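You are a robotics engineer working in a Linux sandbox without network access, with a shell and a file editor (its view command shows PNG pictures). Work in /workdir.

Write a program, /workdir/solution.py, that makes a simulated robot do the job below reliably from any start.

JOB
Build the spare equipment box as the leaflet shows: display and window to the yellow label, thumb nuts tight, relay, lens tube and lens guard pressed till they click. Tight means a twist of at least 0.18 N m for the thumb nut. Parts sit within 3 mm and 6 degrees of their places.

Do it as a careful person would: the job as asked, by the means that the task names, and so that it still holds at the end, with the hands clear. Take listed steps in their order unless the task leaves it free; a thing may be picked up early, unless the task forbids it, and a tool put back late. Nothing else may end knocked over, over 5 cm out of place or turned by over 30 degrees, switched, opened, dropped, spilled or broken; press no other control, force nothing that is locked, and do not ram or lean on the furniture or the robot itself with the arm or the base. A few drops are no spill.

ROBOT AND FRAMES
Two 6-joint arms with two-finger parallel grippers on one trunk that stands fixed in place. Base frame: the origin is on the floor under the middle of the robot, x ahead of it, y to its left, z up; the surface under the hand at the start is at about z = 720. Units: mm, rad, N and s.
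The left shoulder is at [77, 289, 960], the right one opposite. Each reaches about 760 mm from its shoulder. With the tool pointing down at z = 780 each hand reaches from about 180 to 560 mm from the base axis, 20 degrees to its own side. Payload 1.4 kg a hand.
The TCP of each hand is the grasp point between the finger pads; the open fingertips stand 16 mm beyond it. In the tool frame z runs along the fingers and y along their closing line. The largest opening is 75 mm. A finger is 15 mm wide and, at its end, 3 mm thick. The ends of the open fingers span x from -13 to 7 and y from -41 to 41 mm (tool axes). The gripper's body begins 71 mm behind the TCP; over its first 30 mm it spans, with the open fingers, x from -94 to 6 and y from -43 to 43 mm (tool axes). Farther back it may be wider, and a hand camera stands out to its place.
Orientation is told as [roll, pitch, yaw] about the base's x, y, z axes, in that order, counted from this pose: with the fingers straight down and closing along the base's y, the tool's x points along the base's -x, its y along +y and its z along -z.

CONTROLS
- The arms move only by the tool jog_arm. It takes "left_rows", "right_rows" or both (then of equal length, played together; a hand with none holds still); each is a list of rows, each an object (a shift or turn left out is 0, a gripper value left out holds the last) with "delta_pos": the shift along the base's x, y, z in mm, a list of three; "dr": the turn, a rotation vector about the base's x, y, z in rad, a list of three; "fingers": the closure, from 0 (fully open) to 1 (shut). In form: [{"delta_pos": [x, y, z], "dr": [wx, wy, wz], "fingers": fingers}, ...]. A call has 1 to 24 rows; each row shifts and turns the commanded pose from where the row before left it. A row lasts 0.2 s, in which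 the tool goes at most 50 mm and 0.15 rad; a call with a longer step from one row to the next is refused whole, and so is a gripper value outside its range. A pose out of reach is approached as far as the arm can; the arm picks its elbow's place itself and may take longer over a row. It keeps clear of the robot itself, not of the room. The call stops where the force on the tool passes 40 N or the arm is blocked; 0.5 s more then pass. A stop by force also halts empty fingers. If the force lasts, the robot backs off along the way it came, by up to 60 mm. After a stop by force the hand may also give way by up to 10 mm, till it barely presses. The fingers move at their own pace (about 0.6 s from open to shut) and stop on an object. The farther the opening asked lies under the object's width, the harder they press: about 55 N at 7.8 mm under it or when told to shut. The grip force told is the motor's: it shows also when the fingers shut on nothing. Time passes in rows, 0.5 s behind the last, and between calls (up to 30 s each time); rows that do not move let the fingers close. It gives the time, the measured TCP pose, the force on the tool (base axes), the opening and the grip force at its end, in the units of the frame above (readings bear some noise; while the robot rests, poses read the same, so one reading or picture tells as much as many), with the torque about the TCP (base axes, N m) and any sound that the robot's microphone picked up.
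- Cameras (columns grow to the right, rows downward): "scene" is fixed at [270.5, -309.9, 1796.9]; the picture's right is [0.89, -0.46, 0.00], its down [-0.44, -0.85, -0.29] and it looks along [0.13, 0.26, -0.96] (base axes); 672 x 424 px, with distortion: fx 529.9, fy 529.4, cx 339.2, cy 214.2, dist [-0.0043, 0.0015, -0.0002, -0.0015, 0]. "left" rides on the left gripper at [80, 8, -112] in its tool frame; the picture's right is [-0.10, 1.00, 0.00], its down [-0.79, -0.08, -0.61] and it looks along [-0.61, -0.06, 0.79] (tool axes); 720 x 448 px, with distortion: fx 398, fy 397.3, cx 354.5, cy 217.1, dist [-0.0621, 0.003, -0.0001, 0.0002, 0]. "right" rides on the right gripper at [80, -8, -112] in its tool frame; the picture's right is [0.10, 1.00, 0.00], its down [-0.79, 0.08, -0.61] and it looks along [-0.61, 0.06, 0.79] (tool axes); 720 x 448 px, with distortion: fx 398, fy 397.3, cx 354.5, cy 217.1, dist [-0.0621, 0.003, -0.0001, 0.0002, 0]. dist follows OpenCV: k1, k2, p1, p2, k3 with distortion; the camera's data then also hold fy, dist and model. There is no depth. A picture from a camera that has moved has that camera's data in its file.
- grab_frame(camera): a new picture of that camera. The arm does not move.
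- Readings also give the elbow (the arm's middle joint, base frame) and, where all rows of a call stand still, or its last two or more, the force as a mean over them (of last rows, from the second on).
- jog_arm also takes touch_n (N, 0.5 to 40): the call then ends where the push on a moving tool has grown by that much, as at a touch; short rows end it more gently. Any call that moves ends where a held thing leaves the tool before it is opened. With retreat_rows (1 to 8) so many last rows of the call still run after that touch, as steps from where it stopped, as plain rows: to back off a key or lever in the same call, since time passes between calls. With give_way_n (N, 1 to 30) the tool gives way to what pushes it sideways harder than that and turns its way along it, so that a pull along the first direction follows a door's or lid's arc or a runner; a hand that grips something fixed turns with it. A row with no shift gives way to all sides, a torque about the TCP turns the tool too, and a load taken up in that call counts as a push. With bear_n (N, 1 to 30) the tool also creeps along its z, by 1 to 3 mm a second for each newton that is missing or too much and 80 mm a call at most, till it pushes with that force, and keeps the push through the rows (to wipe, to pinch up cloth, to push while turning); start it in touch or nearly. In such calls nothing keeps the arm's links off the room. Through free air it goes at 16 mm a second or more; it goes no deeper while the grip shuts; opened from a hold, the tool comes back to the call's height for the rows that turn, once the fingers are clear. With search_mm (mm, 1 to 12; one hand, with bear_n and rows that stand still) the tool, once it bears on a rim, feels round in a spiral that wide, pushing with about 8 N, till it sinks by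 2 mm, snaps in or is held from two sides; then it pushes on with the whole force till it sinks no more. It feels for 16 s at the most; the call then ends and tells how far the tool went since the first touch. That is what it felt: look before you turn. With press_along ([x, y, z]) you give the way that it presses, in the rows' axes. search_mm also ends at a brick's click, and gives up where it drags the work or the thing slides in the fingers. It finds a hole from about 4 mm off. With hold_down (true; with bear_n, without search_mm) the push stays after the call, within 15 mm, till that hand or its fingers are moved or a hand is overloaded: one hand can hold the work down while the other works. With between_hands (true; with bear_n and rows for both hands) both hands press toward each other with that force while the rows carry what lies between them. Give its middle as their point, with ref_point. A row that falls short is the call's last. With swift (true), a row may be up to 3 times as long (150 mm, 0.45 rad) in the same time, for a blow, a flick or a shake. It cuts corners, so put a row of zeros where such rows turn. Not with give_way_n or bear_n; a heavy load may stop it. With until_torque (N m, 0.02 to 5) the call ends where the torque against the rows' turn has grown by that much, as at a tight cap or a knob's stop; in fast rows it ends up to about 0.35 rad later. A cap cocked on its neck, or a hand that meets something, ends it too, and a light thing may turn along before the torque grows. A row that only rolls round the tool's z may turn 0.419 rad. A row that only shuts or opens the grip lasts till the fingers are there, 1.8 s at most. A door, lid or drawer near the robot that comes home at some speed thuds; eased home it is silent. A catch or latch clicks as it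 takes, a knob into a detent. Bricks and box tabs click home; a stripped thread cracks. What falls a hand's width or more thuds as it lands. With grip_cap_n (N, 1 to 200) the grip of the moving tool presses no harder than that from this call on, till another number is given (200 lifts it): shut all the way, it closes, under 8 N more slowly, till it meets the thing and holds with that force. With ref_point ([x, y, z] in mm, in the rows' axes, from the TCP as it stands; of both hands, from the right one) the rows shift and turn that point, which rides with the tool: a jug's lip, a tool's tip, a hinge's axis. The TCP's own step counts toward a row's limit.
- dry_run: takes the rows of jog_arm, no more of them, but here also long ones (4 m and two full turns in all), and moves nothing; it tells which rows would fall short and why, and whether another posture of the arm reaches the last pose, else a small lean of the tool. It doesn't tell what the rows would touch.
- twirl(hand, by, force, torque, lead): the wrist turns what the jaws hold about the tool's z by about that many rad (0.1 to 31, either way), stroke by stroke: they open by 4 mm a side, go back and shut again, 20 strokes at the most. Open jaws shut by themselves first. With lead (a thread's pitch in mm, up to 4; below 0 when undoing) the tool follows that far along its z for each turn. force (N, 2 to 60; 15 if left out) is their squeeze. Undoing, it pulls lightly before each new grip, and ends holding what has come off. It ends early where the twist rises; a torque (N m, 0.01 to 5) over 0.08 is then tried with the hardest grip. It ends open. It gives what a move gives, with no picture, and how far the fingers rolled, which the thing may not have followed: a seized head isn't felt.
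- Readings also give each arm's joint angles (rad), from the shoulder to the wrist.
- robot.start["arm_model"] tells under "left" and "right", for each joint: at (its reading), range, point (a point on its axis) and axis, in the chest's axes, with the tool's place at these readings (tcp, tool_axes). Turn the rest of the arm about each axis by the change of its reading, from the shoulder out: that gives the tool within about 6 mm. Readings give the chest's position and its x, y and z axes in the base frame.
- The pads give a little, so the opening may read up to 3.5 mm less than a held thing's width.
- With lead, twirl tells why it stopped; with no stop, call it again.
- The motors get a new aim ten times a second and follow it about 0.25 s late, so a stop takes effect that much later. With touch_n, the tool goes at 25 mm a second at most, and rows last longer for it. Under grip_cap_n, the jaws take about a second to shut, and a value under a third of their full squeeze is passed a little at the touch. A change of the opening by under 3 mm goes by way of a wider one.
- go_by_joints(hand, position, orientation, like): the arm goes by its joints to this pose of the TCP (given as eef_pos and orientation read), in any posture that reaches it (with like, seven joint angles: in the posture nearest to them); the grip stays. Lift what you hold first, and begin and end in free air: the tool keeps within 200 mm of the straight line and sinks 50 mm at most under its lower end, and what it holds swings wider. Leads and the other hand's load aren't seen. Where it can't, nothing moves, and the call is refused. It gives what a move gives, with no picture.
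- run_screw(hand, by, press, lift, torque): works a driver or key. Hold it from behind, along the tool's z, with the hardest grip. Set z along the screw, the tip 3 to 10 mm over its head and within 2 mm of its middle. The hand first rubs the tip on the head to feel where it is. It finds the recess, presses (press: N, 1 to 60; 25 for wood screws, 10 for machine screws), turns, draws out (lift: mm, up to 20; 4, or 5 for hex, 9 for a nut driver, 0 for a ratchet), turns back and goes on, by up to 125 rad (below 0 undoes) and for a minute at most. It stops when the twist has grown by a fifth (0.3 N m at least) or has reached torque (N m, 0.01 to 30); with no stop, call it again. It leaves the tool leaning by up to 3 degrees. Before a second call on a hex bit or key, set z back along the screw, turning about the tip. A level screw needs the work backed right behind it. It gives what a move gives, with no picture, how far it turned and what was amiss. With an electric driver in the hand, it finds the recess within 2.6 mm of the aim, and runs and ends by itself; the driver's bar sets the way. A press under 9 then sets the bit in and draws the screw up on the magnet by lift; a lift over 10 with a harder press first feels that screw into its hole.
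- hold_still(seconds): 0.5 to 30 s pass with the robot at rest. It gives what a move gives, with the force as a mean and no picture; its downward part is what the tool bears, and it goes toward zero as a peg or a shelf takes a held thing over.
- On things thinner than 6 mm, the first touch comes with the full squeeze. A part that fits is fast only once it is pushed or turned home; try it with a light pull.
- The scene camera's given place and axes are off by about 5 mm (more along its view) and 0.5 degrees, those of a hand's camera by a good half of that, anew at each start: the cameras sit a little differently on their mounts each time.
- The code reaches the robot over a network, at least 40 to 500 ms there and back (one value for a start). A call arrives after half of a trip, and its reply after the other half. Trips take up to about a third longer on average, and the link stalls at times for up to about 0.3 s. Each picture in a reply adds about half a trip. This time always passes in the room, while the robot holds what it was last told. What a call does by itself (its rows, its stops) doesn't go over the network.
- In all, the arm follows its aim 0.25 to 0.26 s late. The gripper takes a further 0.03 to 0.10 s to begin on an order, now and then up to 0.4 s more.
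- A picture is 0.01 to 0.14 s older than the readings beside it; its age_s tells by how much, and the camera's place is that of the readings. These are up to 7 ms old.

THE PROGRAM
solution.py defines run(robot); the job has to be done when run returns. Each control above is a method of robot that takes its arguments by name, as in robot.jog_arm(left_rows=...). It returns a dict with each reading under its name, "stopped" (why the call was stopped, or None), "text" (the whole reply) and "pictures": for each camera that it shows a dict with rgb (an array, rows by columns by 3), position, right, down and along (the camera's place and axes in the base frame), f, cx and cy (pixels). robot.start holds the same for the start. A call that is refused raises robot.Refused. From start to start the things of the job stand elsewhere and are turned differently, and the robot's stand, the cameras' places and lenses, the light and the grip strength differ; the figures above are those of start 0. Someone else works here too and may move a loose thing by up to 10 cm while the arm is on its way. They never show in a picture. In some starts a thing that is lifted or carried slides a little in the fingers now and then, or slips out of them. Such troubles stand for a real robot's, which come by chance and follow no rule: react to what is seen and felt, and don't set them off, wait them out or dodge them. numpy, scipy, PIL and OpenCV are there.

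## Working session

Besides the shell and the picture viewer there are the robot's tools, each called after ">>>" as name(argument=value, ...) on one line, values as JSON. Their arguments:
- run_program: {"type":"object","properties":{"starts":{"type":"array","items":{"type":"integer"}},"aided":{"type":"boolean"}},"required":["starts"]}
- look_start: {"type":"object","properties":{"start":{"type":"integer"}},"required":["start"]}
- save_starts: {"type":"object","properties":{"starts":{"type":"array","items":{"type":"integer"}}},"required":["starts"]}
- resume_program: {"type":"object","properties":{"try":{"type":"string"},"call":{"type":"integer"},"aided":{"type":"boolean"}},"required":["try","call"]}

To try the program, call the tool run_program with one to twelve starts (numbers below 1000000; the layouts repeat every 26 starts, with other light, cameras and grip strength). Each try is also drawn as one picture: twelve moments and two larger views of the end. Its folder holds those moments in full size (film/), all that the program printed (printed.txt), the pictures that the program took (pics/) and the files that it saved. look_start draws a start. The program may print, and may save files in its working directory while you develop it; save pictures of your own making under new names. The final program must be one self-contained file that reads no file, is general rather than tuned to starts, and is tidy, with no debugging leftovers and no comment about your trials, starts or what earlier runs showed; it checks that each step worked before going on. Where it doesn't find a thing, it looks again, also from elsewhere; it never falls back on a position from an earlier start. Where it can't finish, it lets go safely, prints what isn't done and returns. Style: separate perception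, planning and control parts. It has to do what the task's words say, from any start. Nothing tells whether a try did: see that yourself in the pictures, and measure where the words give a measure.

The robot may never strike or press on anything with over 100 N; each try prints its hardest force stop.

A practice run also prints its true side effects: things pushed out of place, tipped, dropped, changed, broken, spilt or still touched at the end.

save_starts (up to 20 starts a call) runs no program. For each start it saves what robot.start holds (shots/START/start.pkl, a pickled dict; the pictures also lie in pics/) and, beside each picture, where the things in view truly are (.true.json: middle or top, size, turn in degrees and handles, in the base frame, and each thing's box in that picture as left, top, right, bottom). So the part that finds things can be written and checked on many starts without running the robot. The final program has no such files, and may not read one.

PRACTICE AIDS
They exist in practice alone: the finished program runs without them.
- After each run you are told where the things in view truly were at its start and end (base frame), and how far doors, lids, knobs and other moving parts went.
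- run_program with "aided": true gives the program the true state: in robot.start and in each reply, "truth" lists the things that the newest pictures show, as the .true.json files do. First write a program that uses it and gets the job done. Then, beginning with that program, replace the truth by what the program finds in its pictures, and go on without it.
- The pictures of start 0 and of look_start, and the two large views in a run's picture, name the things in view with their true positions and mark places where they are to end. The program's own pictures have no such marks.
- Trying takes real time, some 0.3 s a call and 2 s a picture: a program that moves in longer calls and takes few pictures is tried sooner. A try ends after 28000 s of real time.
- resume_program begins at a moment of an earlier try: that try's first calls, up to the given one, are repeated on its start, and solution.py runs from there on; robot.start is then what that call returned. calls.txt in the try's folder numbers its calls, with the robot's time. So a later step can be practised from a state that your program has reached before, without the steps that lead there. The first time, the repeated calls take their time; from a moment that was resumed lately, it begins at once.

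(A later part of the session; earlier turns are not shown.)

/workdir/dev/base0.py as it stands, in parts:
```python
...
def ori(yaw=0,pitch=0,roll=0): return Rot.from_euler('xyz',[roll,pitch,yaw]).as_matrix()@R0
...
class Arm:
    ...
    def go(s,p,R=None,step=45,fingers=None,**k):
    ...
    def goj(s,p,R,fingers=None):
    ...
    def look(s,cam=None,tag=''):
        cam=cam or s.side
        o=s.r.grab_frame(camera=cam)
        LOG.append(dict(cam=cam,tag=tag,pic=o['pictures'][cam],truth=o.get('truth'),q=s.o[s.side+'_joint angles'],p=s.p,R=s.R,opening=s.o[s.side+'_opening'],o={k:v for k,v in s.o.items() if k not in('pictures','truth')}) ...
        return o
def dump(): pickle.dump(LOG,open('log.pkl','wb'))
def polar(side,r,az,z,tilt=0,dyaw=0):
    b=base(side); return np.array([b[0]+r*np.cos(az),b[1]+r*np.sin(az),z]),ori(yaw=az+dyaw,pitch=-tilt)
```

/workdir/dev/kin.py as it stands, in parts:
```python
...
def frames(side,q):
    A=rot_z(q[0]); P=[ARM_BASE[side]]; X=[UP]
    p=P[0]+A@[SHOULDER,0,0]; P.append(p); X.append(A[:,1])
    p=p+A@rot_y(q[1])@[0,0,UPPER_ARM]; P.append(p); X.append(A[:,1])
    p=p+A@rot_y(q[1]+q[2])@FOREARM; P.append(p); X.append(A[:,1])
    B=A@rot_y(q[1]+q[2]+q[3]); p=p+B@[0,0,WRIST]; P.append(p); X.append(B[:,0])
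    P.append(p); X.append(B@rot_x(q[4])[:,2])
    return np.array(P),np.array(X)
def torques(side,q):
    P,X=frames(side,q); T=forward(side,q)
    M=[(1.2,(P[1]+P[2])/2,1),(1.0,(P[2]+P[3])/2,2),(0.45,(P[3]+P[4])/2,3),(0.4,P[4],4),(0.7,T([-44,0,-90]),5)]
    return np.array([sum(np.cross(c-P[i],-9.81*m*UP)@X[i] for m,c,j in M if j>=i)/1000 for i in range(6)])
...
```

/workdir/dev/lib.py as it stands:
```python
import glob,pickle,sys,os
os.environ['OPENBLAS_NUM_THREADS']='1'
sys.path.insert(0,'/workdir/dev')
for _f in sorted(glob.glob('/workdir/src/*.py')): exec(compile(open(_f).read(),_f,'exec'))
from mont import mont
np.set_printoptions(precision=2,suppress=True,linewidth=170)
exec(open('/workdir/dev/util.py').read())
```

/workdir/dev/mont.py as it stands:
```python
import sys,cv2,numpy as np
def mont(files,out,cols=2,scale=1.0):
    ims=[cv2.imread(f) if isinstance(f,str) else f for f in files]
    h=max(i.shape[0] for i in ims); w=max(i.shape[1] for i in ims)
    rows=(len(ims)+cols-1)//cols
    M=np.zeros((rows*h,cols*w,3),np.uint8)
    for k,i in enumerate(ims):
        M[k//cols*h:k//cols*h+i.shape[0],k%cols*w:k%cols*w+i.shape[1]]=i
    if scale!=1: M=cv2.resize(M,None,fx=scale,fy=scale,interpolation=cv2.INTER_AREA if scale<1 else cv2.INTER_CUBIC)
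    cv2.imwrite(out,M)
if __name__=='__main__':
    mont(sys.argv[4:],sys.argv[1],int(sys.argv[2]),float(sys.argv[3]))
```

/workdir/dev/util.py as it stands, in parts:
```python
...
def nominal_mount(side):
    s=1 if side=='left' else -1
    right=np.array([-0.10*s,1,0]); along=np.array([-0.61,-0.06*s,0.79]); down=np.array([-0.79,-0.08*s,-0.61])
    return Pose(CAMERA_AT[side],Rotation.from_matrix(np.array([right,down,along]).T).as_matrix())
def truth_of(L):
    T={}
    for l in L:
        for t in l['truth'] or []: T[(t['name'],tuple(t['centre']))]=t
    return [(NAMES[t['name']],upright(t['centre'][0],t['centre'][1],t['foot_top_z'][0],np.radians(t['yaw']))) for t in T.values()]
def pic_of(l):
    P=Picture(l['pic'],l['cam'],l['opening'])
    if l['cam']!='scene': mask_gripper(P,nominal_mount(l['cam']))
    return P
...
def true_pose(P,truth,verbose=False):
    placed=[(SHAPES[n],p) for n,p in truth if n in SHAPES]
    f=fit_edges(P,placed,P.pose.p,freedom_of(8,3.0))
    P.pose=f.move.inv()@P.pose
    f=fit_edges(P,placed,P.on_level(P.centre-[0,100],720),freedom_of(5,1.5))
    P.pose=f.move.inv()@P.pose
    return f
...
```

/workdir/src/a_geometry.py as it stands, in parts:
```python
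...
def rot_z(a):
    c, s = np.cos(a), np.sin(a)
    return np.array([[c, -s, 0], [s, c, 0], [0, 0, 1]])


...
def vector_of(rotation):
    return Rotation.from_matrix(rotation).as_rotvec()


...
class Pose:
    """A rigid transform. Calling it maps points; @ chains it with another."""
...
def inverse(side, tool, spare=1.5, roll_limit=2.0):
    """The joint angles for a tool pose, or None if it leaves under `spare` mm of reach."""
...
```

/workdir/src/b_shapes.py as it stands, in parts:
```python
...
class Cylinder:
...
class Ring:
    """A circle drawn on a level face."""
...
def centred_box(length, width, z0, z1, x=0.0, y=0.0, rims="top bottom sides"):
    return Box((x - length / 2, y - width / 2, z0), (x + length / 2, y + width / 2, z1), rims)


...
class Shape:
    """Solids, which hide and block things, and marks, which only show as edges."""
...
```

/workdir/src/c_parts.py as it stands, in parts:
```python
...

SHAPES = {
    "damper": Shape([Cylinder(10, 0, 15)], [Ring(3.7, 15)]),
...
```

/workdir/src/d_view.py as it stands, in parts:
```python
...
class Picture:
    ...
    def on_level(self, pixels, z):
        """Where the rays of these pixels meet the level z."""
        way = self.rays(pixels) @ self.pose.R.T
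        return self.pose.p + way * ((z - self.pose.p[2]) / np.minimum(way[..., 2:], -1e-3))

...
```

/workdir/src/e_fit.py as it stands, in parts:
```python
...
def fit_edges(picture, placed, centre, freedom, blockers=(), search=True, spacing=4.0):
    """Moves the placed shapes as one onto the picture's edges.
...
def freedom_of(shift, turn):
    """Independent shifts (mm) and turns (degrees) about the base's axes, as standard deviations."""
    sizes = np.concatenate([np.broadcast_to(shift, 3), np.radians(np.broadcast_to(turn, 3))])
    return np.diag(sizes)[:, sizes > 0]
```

View /workdir/view/m.png

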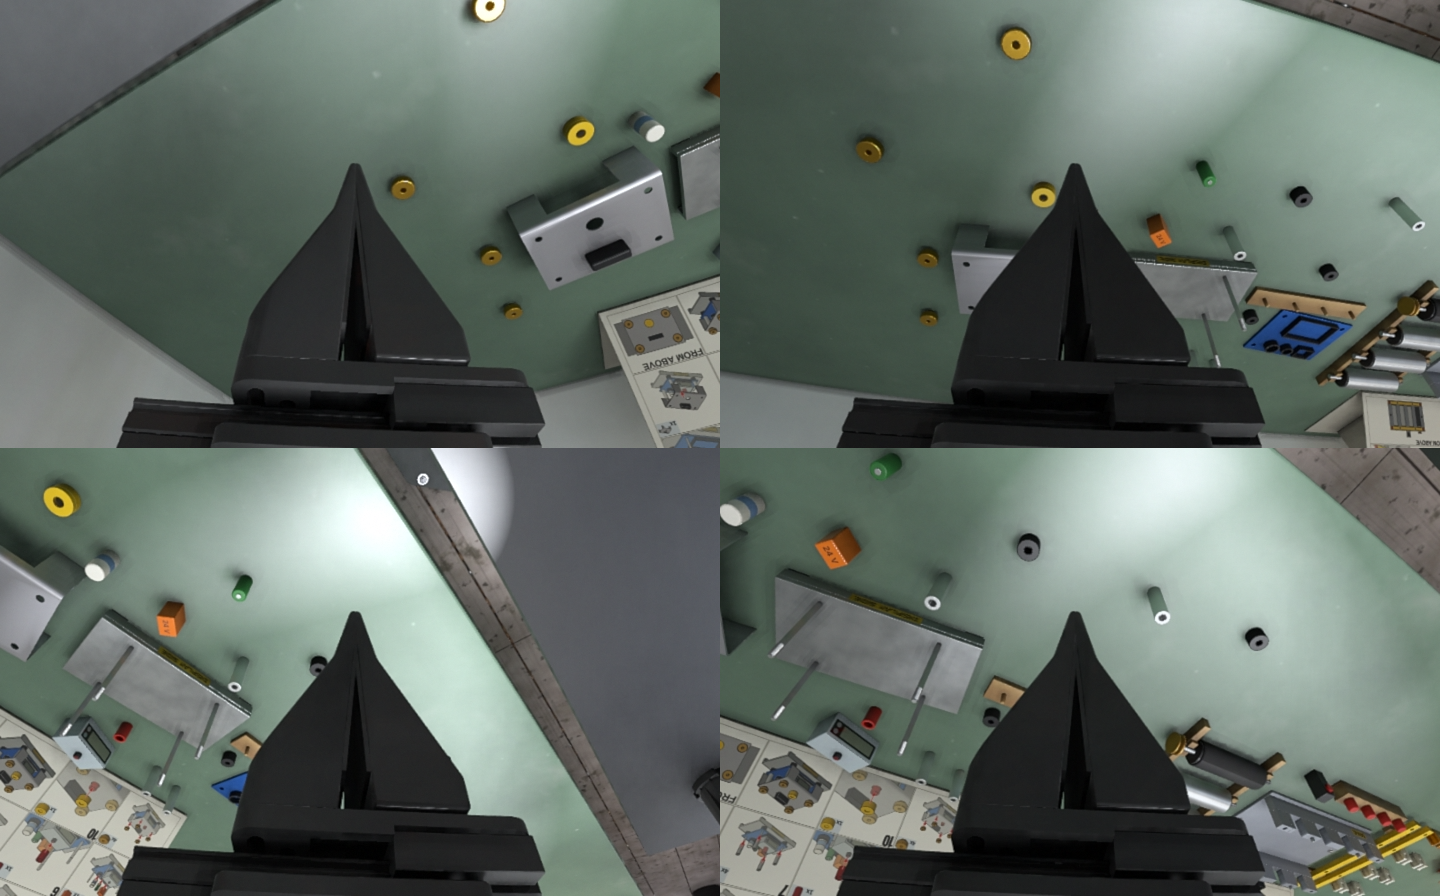

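```bash
cd /workdir && cat > dev/kin2.py <<'E'
exec(open('/workdir/dev/kin.py').read().split("if __name__")[0])
data=[]
for si,(T,Ps) in enumerate(S):
    for side in SIDES:
        rows=[]
        for c,rp,rR,tp,tR in Ps:
            if c!=side: continue
            M=nominal_mount(side); a=Pose(rp,rR)@M.inv()
            qa=inverse(side,a,-3,3)
            if qa is None: continue
            P,X=frames(side,qa); C=Pose(rp,rR)
            J=np.vstack([np.cross(X,C.p-P).T,X.T]); e=np.r_[tp-rp,vector_of(tR@rR.T)]
            Jm=np.zeros((6,6)); Jm[:3,:3]=a.R; Jm[3:,3:]=a.R
            rows.append((J,Jm,e,torques(side,qa),qa))
        data.append(rows); print(si,side,len(rows))
def solve(flex,verbose=False,base=False):
    n=len(data); nv=18*n+6; w=[np.ones(len(r)) for r in data]
    W=np.array([1/1.0]*3+[1/np.radians(0.3)]*3)
    for it in range(8):
        A=[];b=[]
        for k,rows in enumerate(data):
            for i,(J,Jm,e,tau,q) in enumerate(rows):
                a=np.zeros((6,nv)); a[:,18*k:18*k+6]=J; a[:,18*k+6:18*k+12]=Jm
                if flex==1: a[:,-6:]=J*tau
                if flex==2: a[:,18*k+12:18*k+18]=J*tau
                A.append(a*W[:,None]*w[k][i]); b.append(e*W*w[k][i])
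        pr=np.r_[np.tile(np.r_[[1/0.05]*6,[1/2.5]*3,[1/0.005]*3,[1/0.01]*6],n),[1/0.01]*6]
        A2=np.vstack(A+[np.diag(pr)]); x=np.linalg.lstsq(A2,np.r_[np.concatenate(b),np.zeros(nv)],rcond=None)[0]
        j=0; res=[]
        for k,rows in enumerate(data):
            for i in range(len(rows)):
                r=(b[j]-A[j]@x)/w[k][i]; j+=1; w[k][i]=1/np.sqrt(1+(r**2).mean()/2); res.append((k,r/W,rows[i]))
    R=np.array([r[1] for r in res]); print('flex',flex,'med abs',np.median(abs(R[:,:3]),0),np.degrees(np.median(abs(R[:,3:]),0)),'flex deg/Nm',np.degrees(x[-6:]))
    if verbose:
        for k in range(n): print(k,'dq',np.degrees(x[18*k:18*k+6]).round(1),'mount',x[18*k+6:18*k+9].round(1),np.degrees(x[18*k+9:18*k+12]).round(2))
        for k,r,row in res:
            if k<2: print(k,row[4].round(1),r[:3].round(1),np.degrees(r[3:]).round(1),'| dq',np.degrees(np.linalg.solve(row[0],r)).round(1))
solve(0);solve(2);solve(1,True)
E
python3 dev/kin2.py
```

```text
0 left 13
0 right 31
1 left 11
1 right 11
2 left 10
2 right 11
3 left 11
3 right 11
flex 0 med abs [0.84 1.08 0.74] [0.23 0.17 0.12] flex deg/Nm [-0. -0. -0. -0. -0. -0.]
flex 2 med abs [0.72 1.09 0.63] [0.19 0.16 0.12] flex deg/Nm [-0. -0. -0. -0. -0. -0.]
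flex 1 med abs [0.78 1.18 0.68] [0.19 0.13 0.12] flex deg/Nm [-0.    0.04  0.05  0.51  0.25 -0.  ]
0 dq [ 0.9  1.4 -2.1  3.   0.9  2.7] mount [-6.2  2.1  3.8] [-0.2   0.   -0.04]
1 dq [ 0.2 -1.2  0.7 -1.1  0.  -1.6] mount [-1.   1.5  5. ] [-0.04 -0.3  -0.06]
2 dq [ 1.4 -0.4  0.5 -0.2  2.5 -2.2] mount [-3.1  2.2 -0.8] [ 0.12 -0.22 -0.09]
3 dq [ 0.5  0.5 -1.1  1.1  1.4 -4.7] mount [-2.   4.   3.5] [ 0.06  0.05 -0.16]
4 dq [ 1.  -0.3 -0.1  0.4  1.4  0.8] mount [ 0.7  3.6 -3.2] [-0.   -0.06 -0.09]
5 dq [-0.3  1.1 -2.   1.7 -0.7 -4.4] mount [-0.6 -1.1  3.2] [-0.12 -0.44 -0.01]
6 dq [-0.  -0.1 -0.3 -0.  -0.7 -2.2] mount [ 1.5 -1.4 -0.5] [-0.01 -0.25  0.02]
7 dq [-1.   0.7 -1.2  1.7  0.   3.3] mount [ 1.  -2.1  0.4] [ 0.01 -0.16  0.09]
0 [0.6 0.  1.8 1.3 0.  0. ] [ 6.5 -3.2 -3. ] [-0.8 -0.2 -0.3] | dq [-1.3  0.9 -0.1 -0.5  0.8 -1. ]
0 [-0.1 -0.1  1.9  1.3  0.  -0. ] [2.1 0.1 0.9] [-0.3  0.5  0.1] | dq [ 0.2  0.7 -0.6  0.4  0.4  0.1]
0 [-0.8  0.   1.8  1.3  0.   0. ] [-0.3  3.5 -5. ] [ 0.3 -0.1  0.2] | dq [ 0.5 -0.5  1.7 -1.  -0.3  0.3]
0 [-0.9  0.7  1.   1.5  0.  -0.5] [ 0.2 -0.  -0.7] [ 0.6 -0.3  0.2] | dq [-0.   0.2 -0.1  0.2 -0.6 -0.2]
0 [-0.   0.6  1.4  1.2 -0.   1.1] [ 2.3 -0.4  0.1] [-0.5 -0.2  0. ] | dq [ 0.   0.4 -1.   0.4  0.5 -0. ]
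0 [-0.6  0.5  1.6  1.1  0.   1.4] [ 1.   2.9 -0.4] [ 0.3 -0.1 -0.1] | dq [ 0.4 -0.2  0.5 -0.2 -0.3  0.5]
0 [-0.5  0.5  1.5  1.1  0.  -1.3] [ 0.3 -0.  -0.1] [-0.1  0.  -0.2] | dq [ 0.   0.1 -0.2 -0.   0.1  0.2]
0 [-0.6  0.5  1.7  1.   0.   0. ] [ 0.4  3.4 -0.7] [ 0.3 -0.   0.2] | dq [ 0.5 -0.2  0.5 -0.2 -0.3  0.3]
0 [-0.5  0.7  1.3  1.5  0.   0. ] [-0.   0.9  0.5] [ 0.1 -0.4  0.1] | dq [ 0.1 -0.3  0.2 -0.2 -0.3 -0.1]
0 [-0.2  1.1  0.8  0.9 -0.  -0. ] [ 3.2 -3.9  3.2] [-0.5 -0.1 -0.3] | dq [-0.3  1.4 -3.5  1.9  0.4 -0.1]
0 [-0.3  1.3  0.4  1.2 -0.3 -0.8] [-4.7 -0.8 -4. ] [ 0.1  1.7 -0.1] | dq [-0.2 -0.2  1.6  0.2  0.3 -0.2]
0 [-0.1  1.3  0.4  1.2  0.3  0.8] [-3.4 -1.7  0.9] [-0.4 -0.1 -0.1] | dq [-0.2 -5.3 10.3 -5.2  0.3 -0.1]
0 [-0.2  1.3  0.6  0.9  0.   0. ] [ 2.9 -1.6  3.6] [-0.4 -0.2 -0.1] | dq [-0.1  1.6 -4.1  2.3  0.4 -0.1]
1 [-0.6  0.   1.8  1.3 -0.   0. ] [-27.1   4.   29.6] [-2.  -3.   1.7] | dq [-1.7 -7.3 -1.   4.8 -0.  -3.4]
1 [ 0.1 -0.1  1.9  1.3 -0.  -0. ] [-15.4   1.8  10.6] [ 0.3 -1.9 -0.4] | dq [ 0.5 -4.2  0.5  1.9 -0.1  0.9]
1 [ 0.8  0.   1.8  1.3 -0.  -0. ] [-2.   5.1  4.2] [-0.3  0.2 -0. ] | dq [ 1.   0.7 -1.4  1.1  0.1  1.1]
1 [ 0.9  0.7  0.9  1.5 -0.   0.5] [-1.4  0.7 -2.5] [-0.1 -0.3 -0.1] | dq [ 0.2 -0.4  1.1 -0.8  0.3  0.3]
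1 [-0.   0.6  1.4  1.2  0.  -1.1] [-0.9 -0.6  0.2] [ 0.3  0.  -0.2] | dq [-0.1 -0.1 -0.   0.2 -0.3  0.1]
1 [ 0.6  0.5  1.6  1.1 -0.  -1.4] [-2.1  3.5  0. ] [-0.2 -0.1 -0. ] | dq [ 0.6  0.1 -0.1 -0.   0.2  0.7]
1 [0.5 0.5 1.5 1.1 0.  1.3] [-1.9  0.  -0.1] [ 0.1 -0.2  0.1] | dq [ 0.1 -0.4  0.7 -0.4 -0.   0.1]
1 [ 0.6  0.5  1.7  1.  -0.   0. ] [0.5 1.7 0.1] [-0.2  0.1 -0.3] | dq [ 0.1  0.4 -0.5  0.3  0.1  0.4]
1 [ 0.5  0.7  1.4  0.7 -0.  -0. ] [-0.3  0.7  1. ] [-0.1 -0.1  0.2] | dq [ 0.2 -0.1 -0.1  0.2  0.2 -0.1]
1 [ 0.5  0.7  1.2  1.5  0.  -0. ] [ 0.3  0.2 -1.7] [ 0.2 -0.2 -0.3] | dq [-0.1  0.   0.2 -0.5 -0.2  0.2]
1 [ 0.7  0.7  1.3  1.  -0.1 -0.7] [-1.4  3.1 -0.2] [-0.4 -0.1  0. ] | dq [ 0.5  0.4 -0.5  0.2  0.5  0.4]
1 [0.5 0.7 1.6 0.8 0.  0. ] [ 0.1  1.2 -0.2] [-0.1  0.1 -0. ] | dq [ 0.1  0.2 -0.3  0.1  0.   0.2]
1 [ 0.5  0.4  2.1  0.5 -0.3 -1. ] [0.4 1.6 1.2] [-0.3 -0.1  0.2] | dq [ 0.3  0.1 -0.3  0.3  0.3  0.1]
1 [ 0.4  0.9  1.2  1.  -0.   0. ] [-0.  -0.3 -0.2] [ 0.2 -0.   0. ] | dq [-0.  -0.1  0.2 -0.2 -0.1 -0.1]
1 [ 0.3  0.6  1.7  0.6 -0.3 -0.9] [0.  0.8 0.5] [-0.1 -0.2  0.1] | dq [ 0.2 -0.1  0.  -0.1  0.2  0. ]
1 [ 0.1  0.7  1.5  0.9  0.  -0. ] [ 0.  -1.7  0.1] [ 0.4 -0.  -0.1] | dq [-0.3 -0.1  0.1 -0.1 -0.4 -0.2]
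1 [ 0.   0.5  2.   0.5 -0.3 -1. ] [ 0.3 -0.4  1.2] [ 0.1 -0.   0.1] | dq [-0.1 -0.1 -0.1  0.3 -0.1 -0.1]
1 [ 0.2  0.8  1.3  1.  -0.   0. ] [-0.2 -1.2 -0.1] [ 0.3 -0.1  0. ] | dq [-0.2 -0.2  0.3 -0.2 -0.3 -0.2]
1 [ 0.1  0.6  1.8  0.6 -0.3 -0.9] [0.4 0.2 1. ] [-0.  -0.2  0.1] | dq [ 0.  -0.2 -0.   0.   0.  -0.1]
1 [-0.1  0.3  2.3  0.6 -0.  -0. ] [-0.8 -3.4 -1.8] [ 0.9 -0.6  0.1] | dq [-0.9 -0.2  0.4 -0.8 -1.  -1. ]
1 [-0.3  0.   2.6  0.3 -0.3 -1. ] [-1.  -0.4  1.6] [ 0.1 -0.5  0.1] | dq [-0.3 -1.   0.3  0.3 -0.3 -0.3]
1 [ 0.8  1.   1.   1.1 -0.  -0. ] [-0.6  1.2 -2. ] [-0.2 -0.   0.1] | dq [ 0.2  0.3 -0.1 -0.1  0.2  0.1]
1 [0.8 0.7 1.7 0.6 0.2 0.7] [ 0.3 -0.2 -1.9] [-0.2  0.  -0. ] | dq [-0.   0.3  0.  -0.1  0.1 -0. ]
1 [0.6 1.1 0.7 1.3 0.  0. ] [-0.8 -0.9 -1.6] [-0.2 -0.  -0.2] | dq [-0.1 -0.4  1.2 -0.7  0.2  0.1]
1 [0.6 0.7 1.5 0.7 0.2 0.7] [ 0.3 -1.3 -1. ] [ 0.   0.1 -0. ] | dq [-0.2  0.   0.3 -0.3 -0.1 -0.1]
1 [ 0.1  1.2  0.4  1.5 -0.1 -0.9] [-3.  -2.2 -0.2] [ 0.1 -0.1 -0.2] | dq [-0.3 -3.4  6.8 -3.5 -0.1 -0.1]
1 [ 0.1  1.   0.7  1.4  0.  -1.6] [-4.  -0.9 -0.9] [ 0.1 -0.2 -0.3] | dq [-0.1 -2.   4.  -2.2 -0.1  0.2]
1 [-0.   1.   0.7  1.4  0.   1.6] [ 3.9 -2.7 13. ] [1.8 1.6 0.1] | dq [ -0.5   4.5 -10.7   7.8  -1.7  -0.5]
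1 [ 0.4  1.1  0.6  1.2 -0.   0. ] [-1.4 -0.3  0.1] [ 0.  -0.   0.1] | dq [ 0.1 -1.   1.8 -0.9 -0.  -0.1]
1 [0.5 1.  0.7 1.2 0.1 0.5] [-0.9 -1.9  0. ] [0.1 0.1 0. ] | dq [-0.2 -0.7  1.4 -0.6 -0.1 -0.1]
1 [0.4 1.1 0.6 0.9 0.  0. ] [-1.3 -2.6  0.7] [-0.  -0.2  0. ] | dq [-0.2 -1.4  2.6 -1.3 -0.  -0.2]
```

```bash
cd /workdir && python3 - <<'E'
s=open('src/c_parts.py').read()
s=s[:s.index('SHAPES = {')]+'''STUDS = [(58.0 * i, 40.0 * j) for j in (1, -1) for i in (-1, 1)]
GAUGE_SEAT, RELAY_SEAT, CELL_SEAT, DRIER_SEAT = (0.0, -26.0), (-31.0, 29.3), (3.0, 29.3), (33.0, 29.3)
HOOD_HANDLE_Y = 21.4

SHAPES = {
    "damper": Shape([Cylinder(9.9, 0, 14.7)], [Ring(3.4, 14.7)]),
    "sleeve": Shape([Cylinder(6.9, 0, 45.6)], [Ring(3.4, 45.6)]),
    "nut": Shape([Cylinder(12.4, 4.5, 13.9), Cylinder(6, 0, 4.5, rims="")], [Ring(3.2, 13.9)]),
    "cell": Shape([Cylinder(6.8, 0, 31.1), Cylinder(2.3, 31.1, 32.7, rims="top")]),
    "drier": Shape([Cylinder(8.8, 0, 32.8)]),
    "relay": Shape([centred_box(23.1, 17.3, 0, 30.1)]),
    "tube": Shape([Cylinder(7.8, 0, 23.8)], [Ring(5.0, 23.8)]),
    "guard": Shape([Cylinder(12.9, 0, 13.2)], [Ring(4.8, 13.2)]),
    "gauge": Shape([centred_box(69.3, 38.7, 0, 35.4), Cylinder(4.7, 35.4, 41.5)]),
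    "plate": Shape([centred_box(139.8, 103.8, 0, 4.4, rims="top bottom"),
                    centred_box(77, 46.7, 4.4, 13.4, *GAUGE_SEAT), centred_box(30.7, 24.6, 4.4, 13.1, *RELAY_SEAT),
                    Cylinder(9.8, 4.4, 14.6, *CELL_SEAT), Cylinder(11.7, 4.4, 14.6, *DRIER_SEAT)],
                   [Ring(3.5, 4.4, x, y) for x, y in STUDS]
                   + [Ring(7.2, 14.6, *CELL_SEAT), Ring(9.2, 14.6, *DRIER_SEAT)]),
    "bracket": Shape([centred_box(199.6, 104.7, 1.5, 19.3, rims="top")]
                     + [Cylinder(2.6, 19.3, 101.6, x, y) for x, y in STUDS]),
    "hood": Shape([centred_box(147.2, 112.3, 0, 49.6, rims="top"), centred_box(43.6, 14.6, 49.6, 66.9, 0, HOOD_HANDLE_Y)],
                  [Ring(3.9, 49.6, x, y) for x, y in STUDS] + [Ring(9.2, 49.6, *GAUGE_SEAT)]),
}

'''
open('src/c_parts.py','w').write(s)
E
cat dev/base0.py > solution.py && cat >> solution.py <<'E'
def run(robot):
    L=Arm(robot,'left'); R=Arm(robot,'right'); L.verbose=R.verbose=False
    L.goj(*polar('left',250,0.9,980))
    R.goj([400,-120,860],ori(yaw=0.45),fingers=0); R.look(tag='0')
    az=0.45
    for name,d,w in (('t',[-np.sin(az),np.cos(az),0],[0,0,0]),('r',[np.cos(az),np.sin(az),0],[0,0,0]),('z',[0,0,1],[0,0,0]),('roll',[0,0,0],[0,0,0.005])):
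        for k in (2,2,2,2,-1,-1,-1,-1,-2,-2,-4,1,1,2):
            R.go(R.cp+k*np.array(d),Rot.from_rotvec(k*np.array(w)).as_matrix()@R.cR); R.look(tag=f'{name}{k}')
    dump()
E
```

```text
(no output)
```

>>> run_program(starts=[13,39], aided=true)

```text
start 13: the program ran to its end; ended at 63 s after 115 calls; force stops 0; side effects: none; picture: runs/009_start13/film.png
truly, at the start (base frame, mm): stud bracket middle [556.0, -75.0, 771.0], turned -85.0 degrees; damper middle [347.0, 263.0, 727.0], turned -51.0 degrees; spacer sleeve middle [361.0, 140.0, 743.0], turned 67.0 degrees; damper middle [378.0, 14.0, 727.0], turned 3.0 degrees; spacer sleeve middle [714.0, 28.0, 743.0], turned -10.0 degrees; damper middle [595.0, 70.0, 727.0], turned 110.0 degrees; spacer sleeve middle [732.0, 77.0, 743.0], turned -10.0 degrees; damper middle [483.0, 128.0, 727.0], turned 159.0 degrees; spacer sleeve middle [449.0, -40.0, 743.0], turned -88.0 degrees; carrier plate middle [632.0, 179.0, 727.0], turned -96.0 degrees; spare gauge middle [726.0, -78.0, 741.0], turned -120.0 degrees; backup cell middle [370.0, -112.0, 737.0], turned -59.0 degrees; drier cartridge middle [461.0, -212.0, 737.0], turned 49.0 degrees; hood middle [561.0, -281.0, 755.0], turned -82.0 degrees; thumb nut middle [287.0, -325.0, 727.0], turned -58.0 degrees; thumb nut middle [425.0, -458.0, 727.0], turned -23.0 degrees
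truly, at the end (base frame, mm): stud bracket middle [556.0, -75.0, 771.0], turned -85.0 degrees; damper middle [347.0, 263.0, 727.0], turned -51.0 degrees; spacer sleeve middle [361.0, 140.0, 743.0], turned 67.0 degrees; damper middle [378.0, 14.0, 727.0], turned 3.0 degrees; spacer sleeve middle [714.0, 28.0, 743.0], turned -10.0 degrees; damper middle [595.0, 70.0, 727.0], turned 110.0 degrees; spacer sleeve middle [732.0, 77.0, 743.0], turned -10.0 degrees; damper middle [483.0, 128.0, 727.0], turned 159.0 degrees; spacer sleeve middle [449.0, -40.0, 743.0], turned -88.0 degrees; carrier plate middle [632.0, 179.0, 727.0], turned -96.0 degrees; spare gauge middle [726.0, -78.0, 741.0], turned -120.0 degrees; backup cell middle [370.0, -112.0, 737.0], turned -59.0 degrees; drier cartridge middle [461.0, -212.0, 737.0], turned 49.0 degrees; hood middle [561.0, -281.0, 755.0], turned -82.0 degrees; thumb nut middle [287.0, -325.0, 727.0], turned -58.0 degrees; thumb nut middle [425.0, -458.0, 727.0], turned -23.0 degrees

start 39: the program ran to its end; ended at 74 s after 115 calls; force stops 0; side effects: none; picture: runs/009_start39/film.png
truly, at the start (base frame, mm): stud bracket middle [556.0, -75.0, 771.0], turned -85.0 degrees; damper middle [347.0, 263.0, 727.0], turned -51.0 degrees; spacer sleeve middle [361.0, 140.0, 743.0], turned 67.0 degrees; damper middle [378.0, 14.0, 727.0], turned 3.0 degrees; spacer sleeve middle [714.0, 28.0, 743.0], turned -10.0 degrees; damper middle [595.0, 70.0, 727.0], turned 110.0 degrees; spacer sleeve middle [732.0, 77.0, 743.0], turned -10.0 degrees; damper middle [483.0, 128.0, 727.0], turned 159.0 degrees; spacer sleeve middle [449.0, -40.0, 743.0], turned -88.0 degrees; carrier plate middle [632.0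, 179.0, 727.0], turned -96.0 degrees; spare gauge middle [726.0, -78.0, 741.0], turned -120.0 degrees; backup cell middle [370.0, -112.0, 737.0], turned -59.0 degrees; drier cartridge middle [461.0, -212.0, 737.0], turned 49.0 degrees; hood middle [561.0, -281.0, 755.0], turned -82.0 degrees; thumb nut middle [287.0, -325.0, 727.0], turned -58.0 degrees; thumb nut middle [425.0, -458.0, 727.0], turned -23.0 degrees
truly, at the end (base frame, mm): stud bracket middle [556.0, -75.0, 771.0], turned -85.0 degrees; damper middle [347.0, 263.0, 727.0], turned -51.0 degrees; spacer sleeve middle [361.0, 140.0, 743.0], turned 67.0 degrees; damper middle [378.0, 14.0, 727.0], turned 3.0 degrees; spacer sleeve middle [714.0, 28.0, 743.0], turned -10.0 degrees; damper middle [595.0, 70.0, 727.0], turned 110.0 degrees; spacer sleeve middle [732.0, 77.0, 743.0], turned -10.0 degrees; damper middle [483.0, 128.0, 727.0], turned 159.0 degrees; spacer sleeve middle [449.0, -40.0, 743.0], turned -88.0 degrees; carrier plate middle [632.0, 179.0, 727.0], turned -96.0 degrees; spare gauge middle [726.0, -78.0, 741.0], turned -120.0 degrees; backup cell middle [370.0, -112.0, 737.0], turned -59.0 degrees; drier cartridge middle [461.0, -212.0, 737.0], turned 49.0 degrees; hood middle [561.0, -281.0, 755.0], turned -82.0 degrees; thumb nut middle [287.0, -325.0, 727.0], turned -58.0 degrees; thumb nut middle [425.0, -458.0, 727.0], turned -23.0 degrees
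```

```bash
cd /workdir && cat > dev/t4.py <<'E'
exec(open('/workdir/dev/lib.py').read())
for f in ('009_start13','009_start39'):
    L=pickle.load(open(f'runs/{f}/log.pkl','rb')); T=truth_of(L); M=nominal_mount('right').inv()
    placed=[(SHAPES[n],p) for n,p in T]
    az=0.45; B=rot_z(az); prev=None; cmd={}
    for l in L:
        P=pic_of(l)
        if prev is None: ft=true_pose(P,T); a0=P.read@M; b0=P.pose@M
        else:
            P.pose=prev.pose@prev.read.inv()@P.read
            for k in range(2):
                ft=fit_edges(P,placed,P.on_level(P.centre-[0,100],720),freedom_of(3,1.0),search=k==0); P.pose=ft.move.inv()@P.pose
        a=P.read@M; b=P.pose@M; prev=P
        print(f"{l['tag']:7s} read",((a.p-a0.p)@B).round(1),np.degrees(vector_of(a.R@a0.R.T)@B).round(1),'true-read',((b.p-b0.p-a.p+a0.p)@B).round(1),np.degrees((vector_of(b.R@b0.R.T)-vector_of(a.R@a0.R.T))@B).round(1),round(ft.score,2))
E
python3 dev/t4.py
```

```text
0       read [0. 0. 0.] [0. 0. 0.] true-read [0. 0. 0.] [0. 0. 0.] 0.74
t2      read [-0.4  0.5 -0.4] [ 0.  -0.   0.1] true-read [ 0.3 -0.5 -0.2] [-0.   0.  -0.1] 0.74
t2      read [-1.8  3.3 -1.2] [0.  0.1 0.2] true-read [ 0.1 -1.5 -0.6] [-0.   0.1 -0.2] 0.75
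t2      read [-1.4  5.2 -0.7] [0.  0.  0.2] true-read [ 0.3 -1.4 -0.5] [-0.   0.  -0.2] 0.75
t2      read [-1.7  7.4 -0.9] [0.  0.  0.2] true-read [ 0.4 -1.3 -0.5] [-0.   0.  -0.2] 0.75
t-1     read [-1.7  7.5 -0.9] [0.  0.  0.2] true-read [ 0.3 -1.4 -0.5] [-0.   0.1 -0.2] 0.75
t-1     read [-2.8  6.5 -1.1] [0.  0.1 0.1] true-read [ 0.3 -0.4 -0.6] [-0.   0.  -0.1] 0.76
t-1     read [-2.8  5.8 -1.1] [0.  0.1 0. ] true-read [ 0.3  0.3 -0.6] [-0.  0. -0.] 0.76
t-1     read [-2.7  4.5 -1. ] [ 0.   0.1 -0. ] true-read [ 0.2  0.7 -0.7] [-0.  0.  0.] 0.75
t-2     read [-2.4  2.2 -1.1] [ 0.   0.1 -0.1] true-read [ 0.1  0.7 -0.5] [-0.  0.  0.] 0.74
t-2     read [-2.3  0.5 -1.1] [ 0.   0.1 -0.1] true-read [ 0.1  0.8 -0.5] [-0.  0.  0.] 0.76
t-4     read [-3.1 -2.9 -0.9] [ 0.   0.1 -0.1] true-read [ 0.2  0.7 -0.4] [-0.   0.1  0. ] 0.75
t1      read [-3.1 -2.5 -0.6] [ 0.   0.1 -0.1] true-read [ 0.2  0.2 -0.6] [-0.   0.1 -0. ] 0.74
t1      read [-3.7 -1.4 -1.2] [0.  0.1 0.1] true-read [ 0.4 -0.9 -0.5] [-0.   0.  -0.2] 0.75
t2      read [-3.3  0.3 -1.3] [0.  0.  0.1] true-read [ 0.2 -1.5 -0.3] [-0.   0.1 -0.2] 0.74
r2      read [-1.4  0.  -0.5] [ 0.  -0.1  0.1] true-read [ 0.6 -1.1 -0.3] [-0.  -0.  -0.2] 0.74
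r2      read [ 0.7 -0.2 -0.1] [ 0.  -0.2  0.1] true-read [ 0.5 -0.8  0. ] [-0.  -0.1 -0.2] 0.74
r2      read [2.7 0.  0.4] [ 0.  -0.2  0.1] true-read [ 0.3 -1.  -0.1] [-0.  -0.  -0.2] 0.73
r2      read [4.6 0.  0.5] [ 0.  -0.2  0.1] true-read [ 0.4 -0.9 -0.1] [-0.  -0.  -0.2] 0.73
r-1     read [4.6 0.1 0.5] [ 0.  -0.2  0.1] true-read [ 0.4 -1.  -0.2] [-0.  -0.  -0.2] 0.73
r-1     read [ 2.4  0.7 -1.1] [0.  0.1 0.1] true-read [ 0.1 -1.6 -0.5] [-0.   0.1 -0.2] 0.73
r-1     read [ 2.4  0.7 -1.1] [0.  0.1 0.1] true-read [ 0.1 -1.5 -0.5] [-0.   0.1 -0.2] 0.73
r-1     read [ 0.5  1.  -0.5] [0.  0.2 0.1] true-read [ 0.3 -1.4 -0.8] [-0.   0.1 -0.2] 0.74
r-2     read [-1.5  0.4 -0.5] [0.  0.2 0.1] true-read [ 0.1 -0.8 -0.5] [-0.   0.1 -0.2] 0.74
r-2     read [-3.8  0.1 -0.2] [0.  0.1 0. ] true-read [ 0.3 -0.5 -1. ] [-0.   0.1 -0.1] 0.74
r-4     read [-6.5  0.7 -0.4] [0.  0.2 0.1] true-read [-0.  -1.2 -0.8] [-0.   0.  -0.2] 0.75
r1      read [-6.6  0.7 -0.4] [0.  0.2 0.1] true-read [ 0.1 -1.2 -0.7] [-0.   0.  -0.2] 0.75
r1      read [-5.4  0.6  0.2] [ 0.  -0.   0.1] true-read [ 0.6 -1.  -0.5] [-0.   0.  -0.2] 0.75
r2      read [-3.  -0.2  0.3] [ 0.  -0.1 -0. ] true-read [ 0.4 -0.1 -0. ] [-0.  -0.  -0.1] 0.74
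z2      read [-3.2  0.   1.1] [ 0.  -0.1  0. ] true-read [ 0.3 -0.3 -0.5] [-0.   0.  -0.1] 0.74
z2      read [-2.9  0.4  3.3] [ 0. -0.  0.] true-read [ 0.4 -0.7 -0.7] [-0.  -0.  -0.1] 0.74
z2      read [-3.6  0.4  4.9] [0. 0. 0.] true-read [ 0.2 -0.8 -0.4] [-0.   0.  -0.1] 0.74
z2      read [-2.9  0.3  7.4] [ 0.  -0.1  0. ] true-read [ 0.4 -0.6 -0.7] [-0.   0.  -0.1] 0.74
z-1     read [-2.8  0.3  7.3] [ 0. -0.  0.] true-read [ 0.4 -0.6 -0.5] [-0.  -0.  -0.1] 0.74
z-1     read [-2.6  0.3  7. ] [ 0.  -0.1  0. ] true-read [ 0.4 -0.6 -0.3] [-0.  -0.  -0.1] 0.73
z-1     read [-2.6  0.2  5.9] [ 0. -0.  0.] true-read [ 0.2 -0.5 -0. ] [ 0.  -0.  -0.1] 0.74
z-1     read [-2.8  0.2  4.9] [ 0.  -0.1  0. ] true-read [ 0.3 -0.5  0.1] [-0.  -0.  -0.1] 0.73
z-2     read [-2.7  0.2  3.1] [ 0.  -0.1  0. ] true-read [ 0.2 -0.5 -0.1] [ 0.  -0.  -0.1] 0.74
z-2     read [-4.2  0.4  0.1] [0.  0.1 0. ] true-read [ 0.4 -0.7 -0.2] [-0.   0.  -0.1] 0.74
z-4     read [-4.1  0.3 -3.7] [0. 0. 0.] true-read [ 0.4 -0.5 -0. ] [-0.  -0.  -0.1] 0.74
z1      read [-3.3  0.4 -3.5] [ 0. -0.  0.] true-read [ 0.4 -0.6 -0.1] [-0.  -0.  -0.1] 0.75
z1      read [-3.4  0.6 -2.7] [0. 0. 0.] true-read [ 0.3 -0.9 -0.3] [-0.  -0.  -0.1] 0.74
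z2      read [-2.7  0.9 -1.1] [ 0.  -0.   0.1] true-read [ 0.4 -1.  -0.2] [-0.  -0.  -0.2] 0.74
roll2   read [-2.6  1.1 -0.5] [ 0.  -0.1  0.4] true-read [ 0.4 -1.5 -0.6] [-0.  -0.  -0.2] 0.74
roll2   read [-2.5  1.3 -0.4] [-0.3 -0.1  1.2] true-read [ 0.1 -1.2 -0.5] [-0.   0.  -0.3] 0.74
roll2   read [-2.6  0.4 -0.4] [-0.3 -0.   1.8] true-read [ 0.2 -0.8 -0.4] [-0.1 -0.  -0.2] 0.75
roll2   read [-2.7 -0.1 -0.6] [-0.3 -0.   2.4] true-read [ 0.3 -0.7 -0.1] [-0.   0.  -0.2] 0.75
roll-1  read [-2.7  0.6 -0.5] [-0.3 -0.   2.4] true-read [ 0.4 -1.1 -0.2] [-0.1  0.  -0.2] 0.75
roll-1  read [-2.9  0.3  0.1] [-0.3  0.1  2. ] true-read [ 0.4 -0.6 -0.2] [-0.1 -0.  -0.2] 0.74
roll-1  read [-2.6  0.4  0.2] [-0.3 -0.   2. ] true-read [ 0.2 -0.6 -0.3] [-0.1  0.  -0.1] 0.75
roll-1  read [-2.8  0.  -0. ] [-0.3 -0.   1.6] true-read [ 0.4 -0.1 -0.1] [-0.  0. -0.] 0.75
roll-2  read [-2.8  0.5  0.1] [-0.3 -0.   0.9] true-read [ 0.3 -0.1 -0.2] [-0.  0. -0.] 0.75
roll-2  read [-2.8  0.4  0.1] [-0.3 -0.   0.6] true-read [ 0.4  0.2 -0.2] [-0.  0.  0.] 0.74
roll-4  read [-2.6  0.3  0.2] [-0.3 -0.  -0.7] true-read [ 0.2  0.5 -0.4] [0.  0.  0.1] 0.74
roll1   read [-2.6  0.3  0.2] [-0.3 -0.  -0.7] true-read [ 0.2  0.5 -0.4] [0. 0. 0.] 0.74
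roll1   read [-2.5  0.4  0.1] [-0.3 -0.  -0.3] true-read [ 0.1  0.2 -0.3] [-0.  0. -0.] 0.74
roll2   read [-4.   0.3 -0.6] [-0.3  0.1  0. ] true-read [ 0.2 -0.  -0.5] [-0.   0.  -0.1] 0.75
0       read [0. 0. 0.] [0. 0. 0.] true-read [0. 0. 0.] [0. 0. 0.] 0.76
t2      read [-0.2  1.4 -1.2] [0.  0.1 0. ] true-read [ 0.2 -0.9  0.1] [-0.   0.  -0.1] 0.75
t2      read [-0.1  2.7 -1.3] [0.  0.1 0. ] true-read [-0.1 -0.7  0.2] [-0.   0.  -0.2] 0.75
t2      read [-0.5  5.2 -1.7] [0.  0.1 0.1] true-read [ 0.3 -0.9 -0.2] [-0.   0.1 -0.1] 0.77
t2      read [ 0.8  7.9 -2.6] [0.  0.1 0.1] true-read [ 0.2 -0.8 -0.2] [-0.   0.1 -0.2] 0.77
t-1     read [ 0.3  7.5 -3.5] [0.  0.2 0. ] true-read [-0.  -0.4 -0.4] [-0.   0.1 -0.1] 0.77
t-1     read [ 0.1  6.3 -3.8] [-0.1  0.  -0.1] true-read [-0.3  0.5 -0.2] [-0.   0.1  0. ] 0.76
t-1     read [-0.7  5.4 -3.9] [-0.1  0.1 -0.2] true-read [-0.   1.1 -0.4] [-0.   0.1  0.1] 0.77
t-1     read [-0.3  4.2 -3.7] [-0.1 -0.  -0.2] true-read [-0.1  1.2 -0.3] [-0.   0.1  0.1] 0.77
t-2     read [ 0.2  1.7 -3.8] [-0.1 -0.  -0.2] true-read [-0.3  1.3 -0.5] [-0.   0.1  0.1] 0.76
t-2     read [ 0.2 -0.1 -4.2] [-0.1 -0.1 -0.3] true-read [-0.1  1.  -0.2] [-0.   0.1  0.1] 0.76
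t-4     read [ 0.7 -3.8 -3.5] [-0.1 -0.1 -0.3] true-read [-0.   0.9 -0.2] [-0.   0.1  0.1] 0.75
t1      read [-0.1 -3.3 -4.1] [-0.1 -0.  -0.2] true-read [-0.   0.4 -0.3] [-0.   0.1 -0. ] 0.76
t1      read [ 0.2 -2.  -3.8] [-0.1 -0.1 -0.1] true-read [ 0.1 -0.9 -0.1] [-0.   0.1 -0.1] 0.76
t2      read [ 0.1 -0.4 -3.6] [-0.1 -0.1 -0. ] true-read [ 0.1 -1.1  0.1] [-0.   0.1 -0.1] 0.75
r2      read [ 3.4  0.  -3. ] [-0.1 -0.3  0.1] true-read [ 0.2 -1.1  0.2] [-0.   0.  -0.2] 0.75
r2      read [ 4.7  0.  -3.3] [-0.1 -0.3  0. ] true-read [ 0.  -1.   0.5] [-0.   0.  -0.1] 0.75
r2      read [ 6.9  0.3 -2.2] [-0.1 -0.4  0.1] true-read [ 0.1 -1.2  0.1] [-0.   0.  -0.1] 0.75
r2      read [ 9.3  0.1 -2.7] [-0.1 -0.3  0. ] true-read [-0.  -0.8  0.1] [-0.   0.  -0.1] 0.74
r-1     read [ 7.7  0.1 -3.5] [-0.1 -0.1  0.1] true-read [ 0.2 -0.8 -0. ] [-0.   0.1 -0.1] 0.75
r-1     read [ 6.  -0.2 -3.6] [-0.1  0.  -0. ] true-read [-0.  -0.5 -0.2] [-0.   0.1 -0.1] 0.75
r-1     read [ 5.9 -0.  -3. ] [-0.1 -0.   0. ] true-read [-0.  -0.7 -0.4] [-0.   0.1 -0.1] 0.74
r-1     read [ 4.6  0.7 -3.7] [-0.1  0.1  0. ] true-read [-0.1 -1.1 -0.2] [-0.   0.1 -0.1] 0.75
r-2     read [ 2.6  0.  -4. ] [-0.2  0.  -0.1] true-read [-0.3 -0.4 -0.5] [-0.   0.1 -0.1] 0.76
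r-2     read [-1.3  0.2 -4.5] [-0.1  0.1 -0. ] true-read [-0.1 -0.7 -0.2] [-0.   0.1 -0.1] 0.76
r-4     read [-4.8 -0.  -3.9] [-0.1  0.1 -0. ] true-read [ 0.  -0.5 -0.2] [-0.1  0.1 -0.1] 0.76
r1      read [-2.3 -0.1 -2.1] [-0.1 -0.3 -0.1] true-read [-0.  -0.4 -0. ] [-0.   0.  -0.1] 0.75
r1      read [-1.9  0.1 -1.7] [-0.1 -0.3 -0. ] true-read [-0.  -0.6 -0. ] [-0.   0.  -0.1] 0.76
r2      read [-1.  -0.2 -2.3] [-0.1 -0.3 -0.1] true-read [ 0.2 -0.2  0.1] [-0.   0.  -0.1] 0.75
z2      read [ 0.6 -0.1 -0.6] [-0.1 -0.3 -0.1] true-read [ 0.  -0.3  0.1] [-0.   0.  -0.1] 0.75
z2      read [ 0.9 -0.1  1.9] [-0.1 -0.2 -0.1] true-read [-0.1 -0.3 -0.1] [-0.  0. -0.] 0.75
z2      read [ 0.2 -0.6  2.8] [-0.1 -0.1 -0.1] true-read [-0.   0.2 -0.2] [-0.   0.1  0. ] 0.75
z2      read [ 0.2 -0.2  4.6] [-0.1 -0.1 -0.1] true-read [-0.1 -0.2 -0.2] [-0.1  0.1 -0.1] 0.76
z-1     read [ 0.8 -0.1  5.2] [-0.1 -0.2 -0.1] true-read [-0.  -0.3 -0.2] [-0.   0.1 -0. ] 0.76
z-1     read [0.8 0.3 4.6] [-0.1 -0.2 -0. ] true-read [ 0.  -0.6  0.1] [-0.   0.  -0.1] 0.75
z-1     read [0.7 0.6 4.2] [-0.1 -0.2  0. ] true-read [-0.  -0.9  0.1] [-0.   0.  -0.1] 0.75
z-1     read [0.6 0.6 3.1] [-0.1 -0.2 -0. ] true-read [ 0.  -0.9  0.2] [-0.   0.  -0.1] 0.75
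z-2     read [0.5 0.6 1.8] [-0.1 -0.2 -0. ] true-read [-0.  -0.9  0.3] [-0.   0.  -0.1] 0.75
z-2     read [ 0.3  0.7 -0.8] [-0.1 -0.2  0. ] true-read [ 0.2 -1.   0.3] [-0.   0.  -0.1] 0.75
z-4     read [-0.5  0.  -5.3] [-0.1 -0.1 -0. ] true-read [-0.  -0.3 -0.1] [-0.   0.  -0.1] 0.76
z1      read [ 0.6  0.5 -5.4] [-0.1 -0.2 -0. ] true-read [ 0.1 -0.6  0.2] [-0.   0.  -0.1] 0.76
z1      read [ 0.6  0.6 -5.3] [-0.1 -0.2 -0. ] true-read [ 0.2 -0.8  0. ] [-0.   0.  -0.1] 0.76
z2      read [ 0.8  0.6 -4. ] [-0.1 -0.1  0. ] true-read [ 0.  -0.8 -0.1] [-0.   0.  -0.1] 0.75
roll2   read [ 0.8  0.6 -3.8] [-0.1 -0.2  0.3] true-read [ 0.  -0.9 -0.2] [-0.1  0.1 -0.2] 0.76
roll2   read [ 0.7  0.4 -3.3] [-0.1 -0.1  0.6] true-read [ 0.2 -0.9 -0.3] [-0.1  0.1 -0.2] 0.76
roll2   read [ 1.  -0.2 -3.3] [-0.1 -0.1  1.5] true-read [-0.1 -0.7 -0. ] [-0.1  0.1 -0.1] 0.75
roll2   read [ 1.1 -0.1 -3.3] [-0.1 -0.1  1.8] true-read [-0.2 -0.9 -0. ] [-0.1  0.1 -0.2] 0.76
roll-1  read [ 1.1 -0.1 -3.3] [-0.1 -0.1  1.8] true-read [-0.1 -0.9  0. ] [-0.1  0.1 -0.2] 0.75
roll-1  read [ 1.1 -0.3 -3.3] [-0.1 -0.1  1.7] true-read [-0.1 -0.7 -0. ] [-0.1  0.1 -0.1] 0.76
roll-1  read [-0.2 -0.3 -3.9] [-0.1  0.   1.4] true-read [ 0.1 -0.6 -0.3] [-0.1  0.1 -0.1] 0.76
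roll-1  read [-0.2 -0.2 -4. ] [-0.1  0.   1.4] true-read [ 0.1 -0.6 -0.3] [-0.1  0.1 -0.1] 0.76
roll-2  read [ 0.6 -0.2 -3.1] [-0.1 -0.   0.7] true-read [ 0.  -0.1 -0.1] [-0.1  0.  -0. ] 0.76
roll-2  read [ 0.1  0.3 -3.5] [-0.1  0.   0.1] true-read [ 0.  -0.1 -0.1] [-0.1  0.  -0. ] 0.76
roll-4  read [ 0.2  1.1 -3.2] [-0.1  0.  -0.9] true-read [-0.1 -0.1 -0.1] [-0.1  0.1 -0. ] 0.75
roll1   read [ 0.2  1.1 -3.2] [-0.1  0.  -0.9] true-read [-0.1 -0.1 -0.1] [-0.1  0.1 -0. ] 0.75
roll1   read [-0.7  0.5 -3.6] [-0.1  0.1 -1. ] true-read [ 0.1  0.4 -0.4] [-0.1  0.   0.1] 0.76
roll2   read [ 0.1  0.3 -3.2] [-0.3 -0.1 -0.4] true-read [ 0.2 -0.2  0.3] [-0.1  0.  -0.1] 0.76
```

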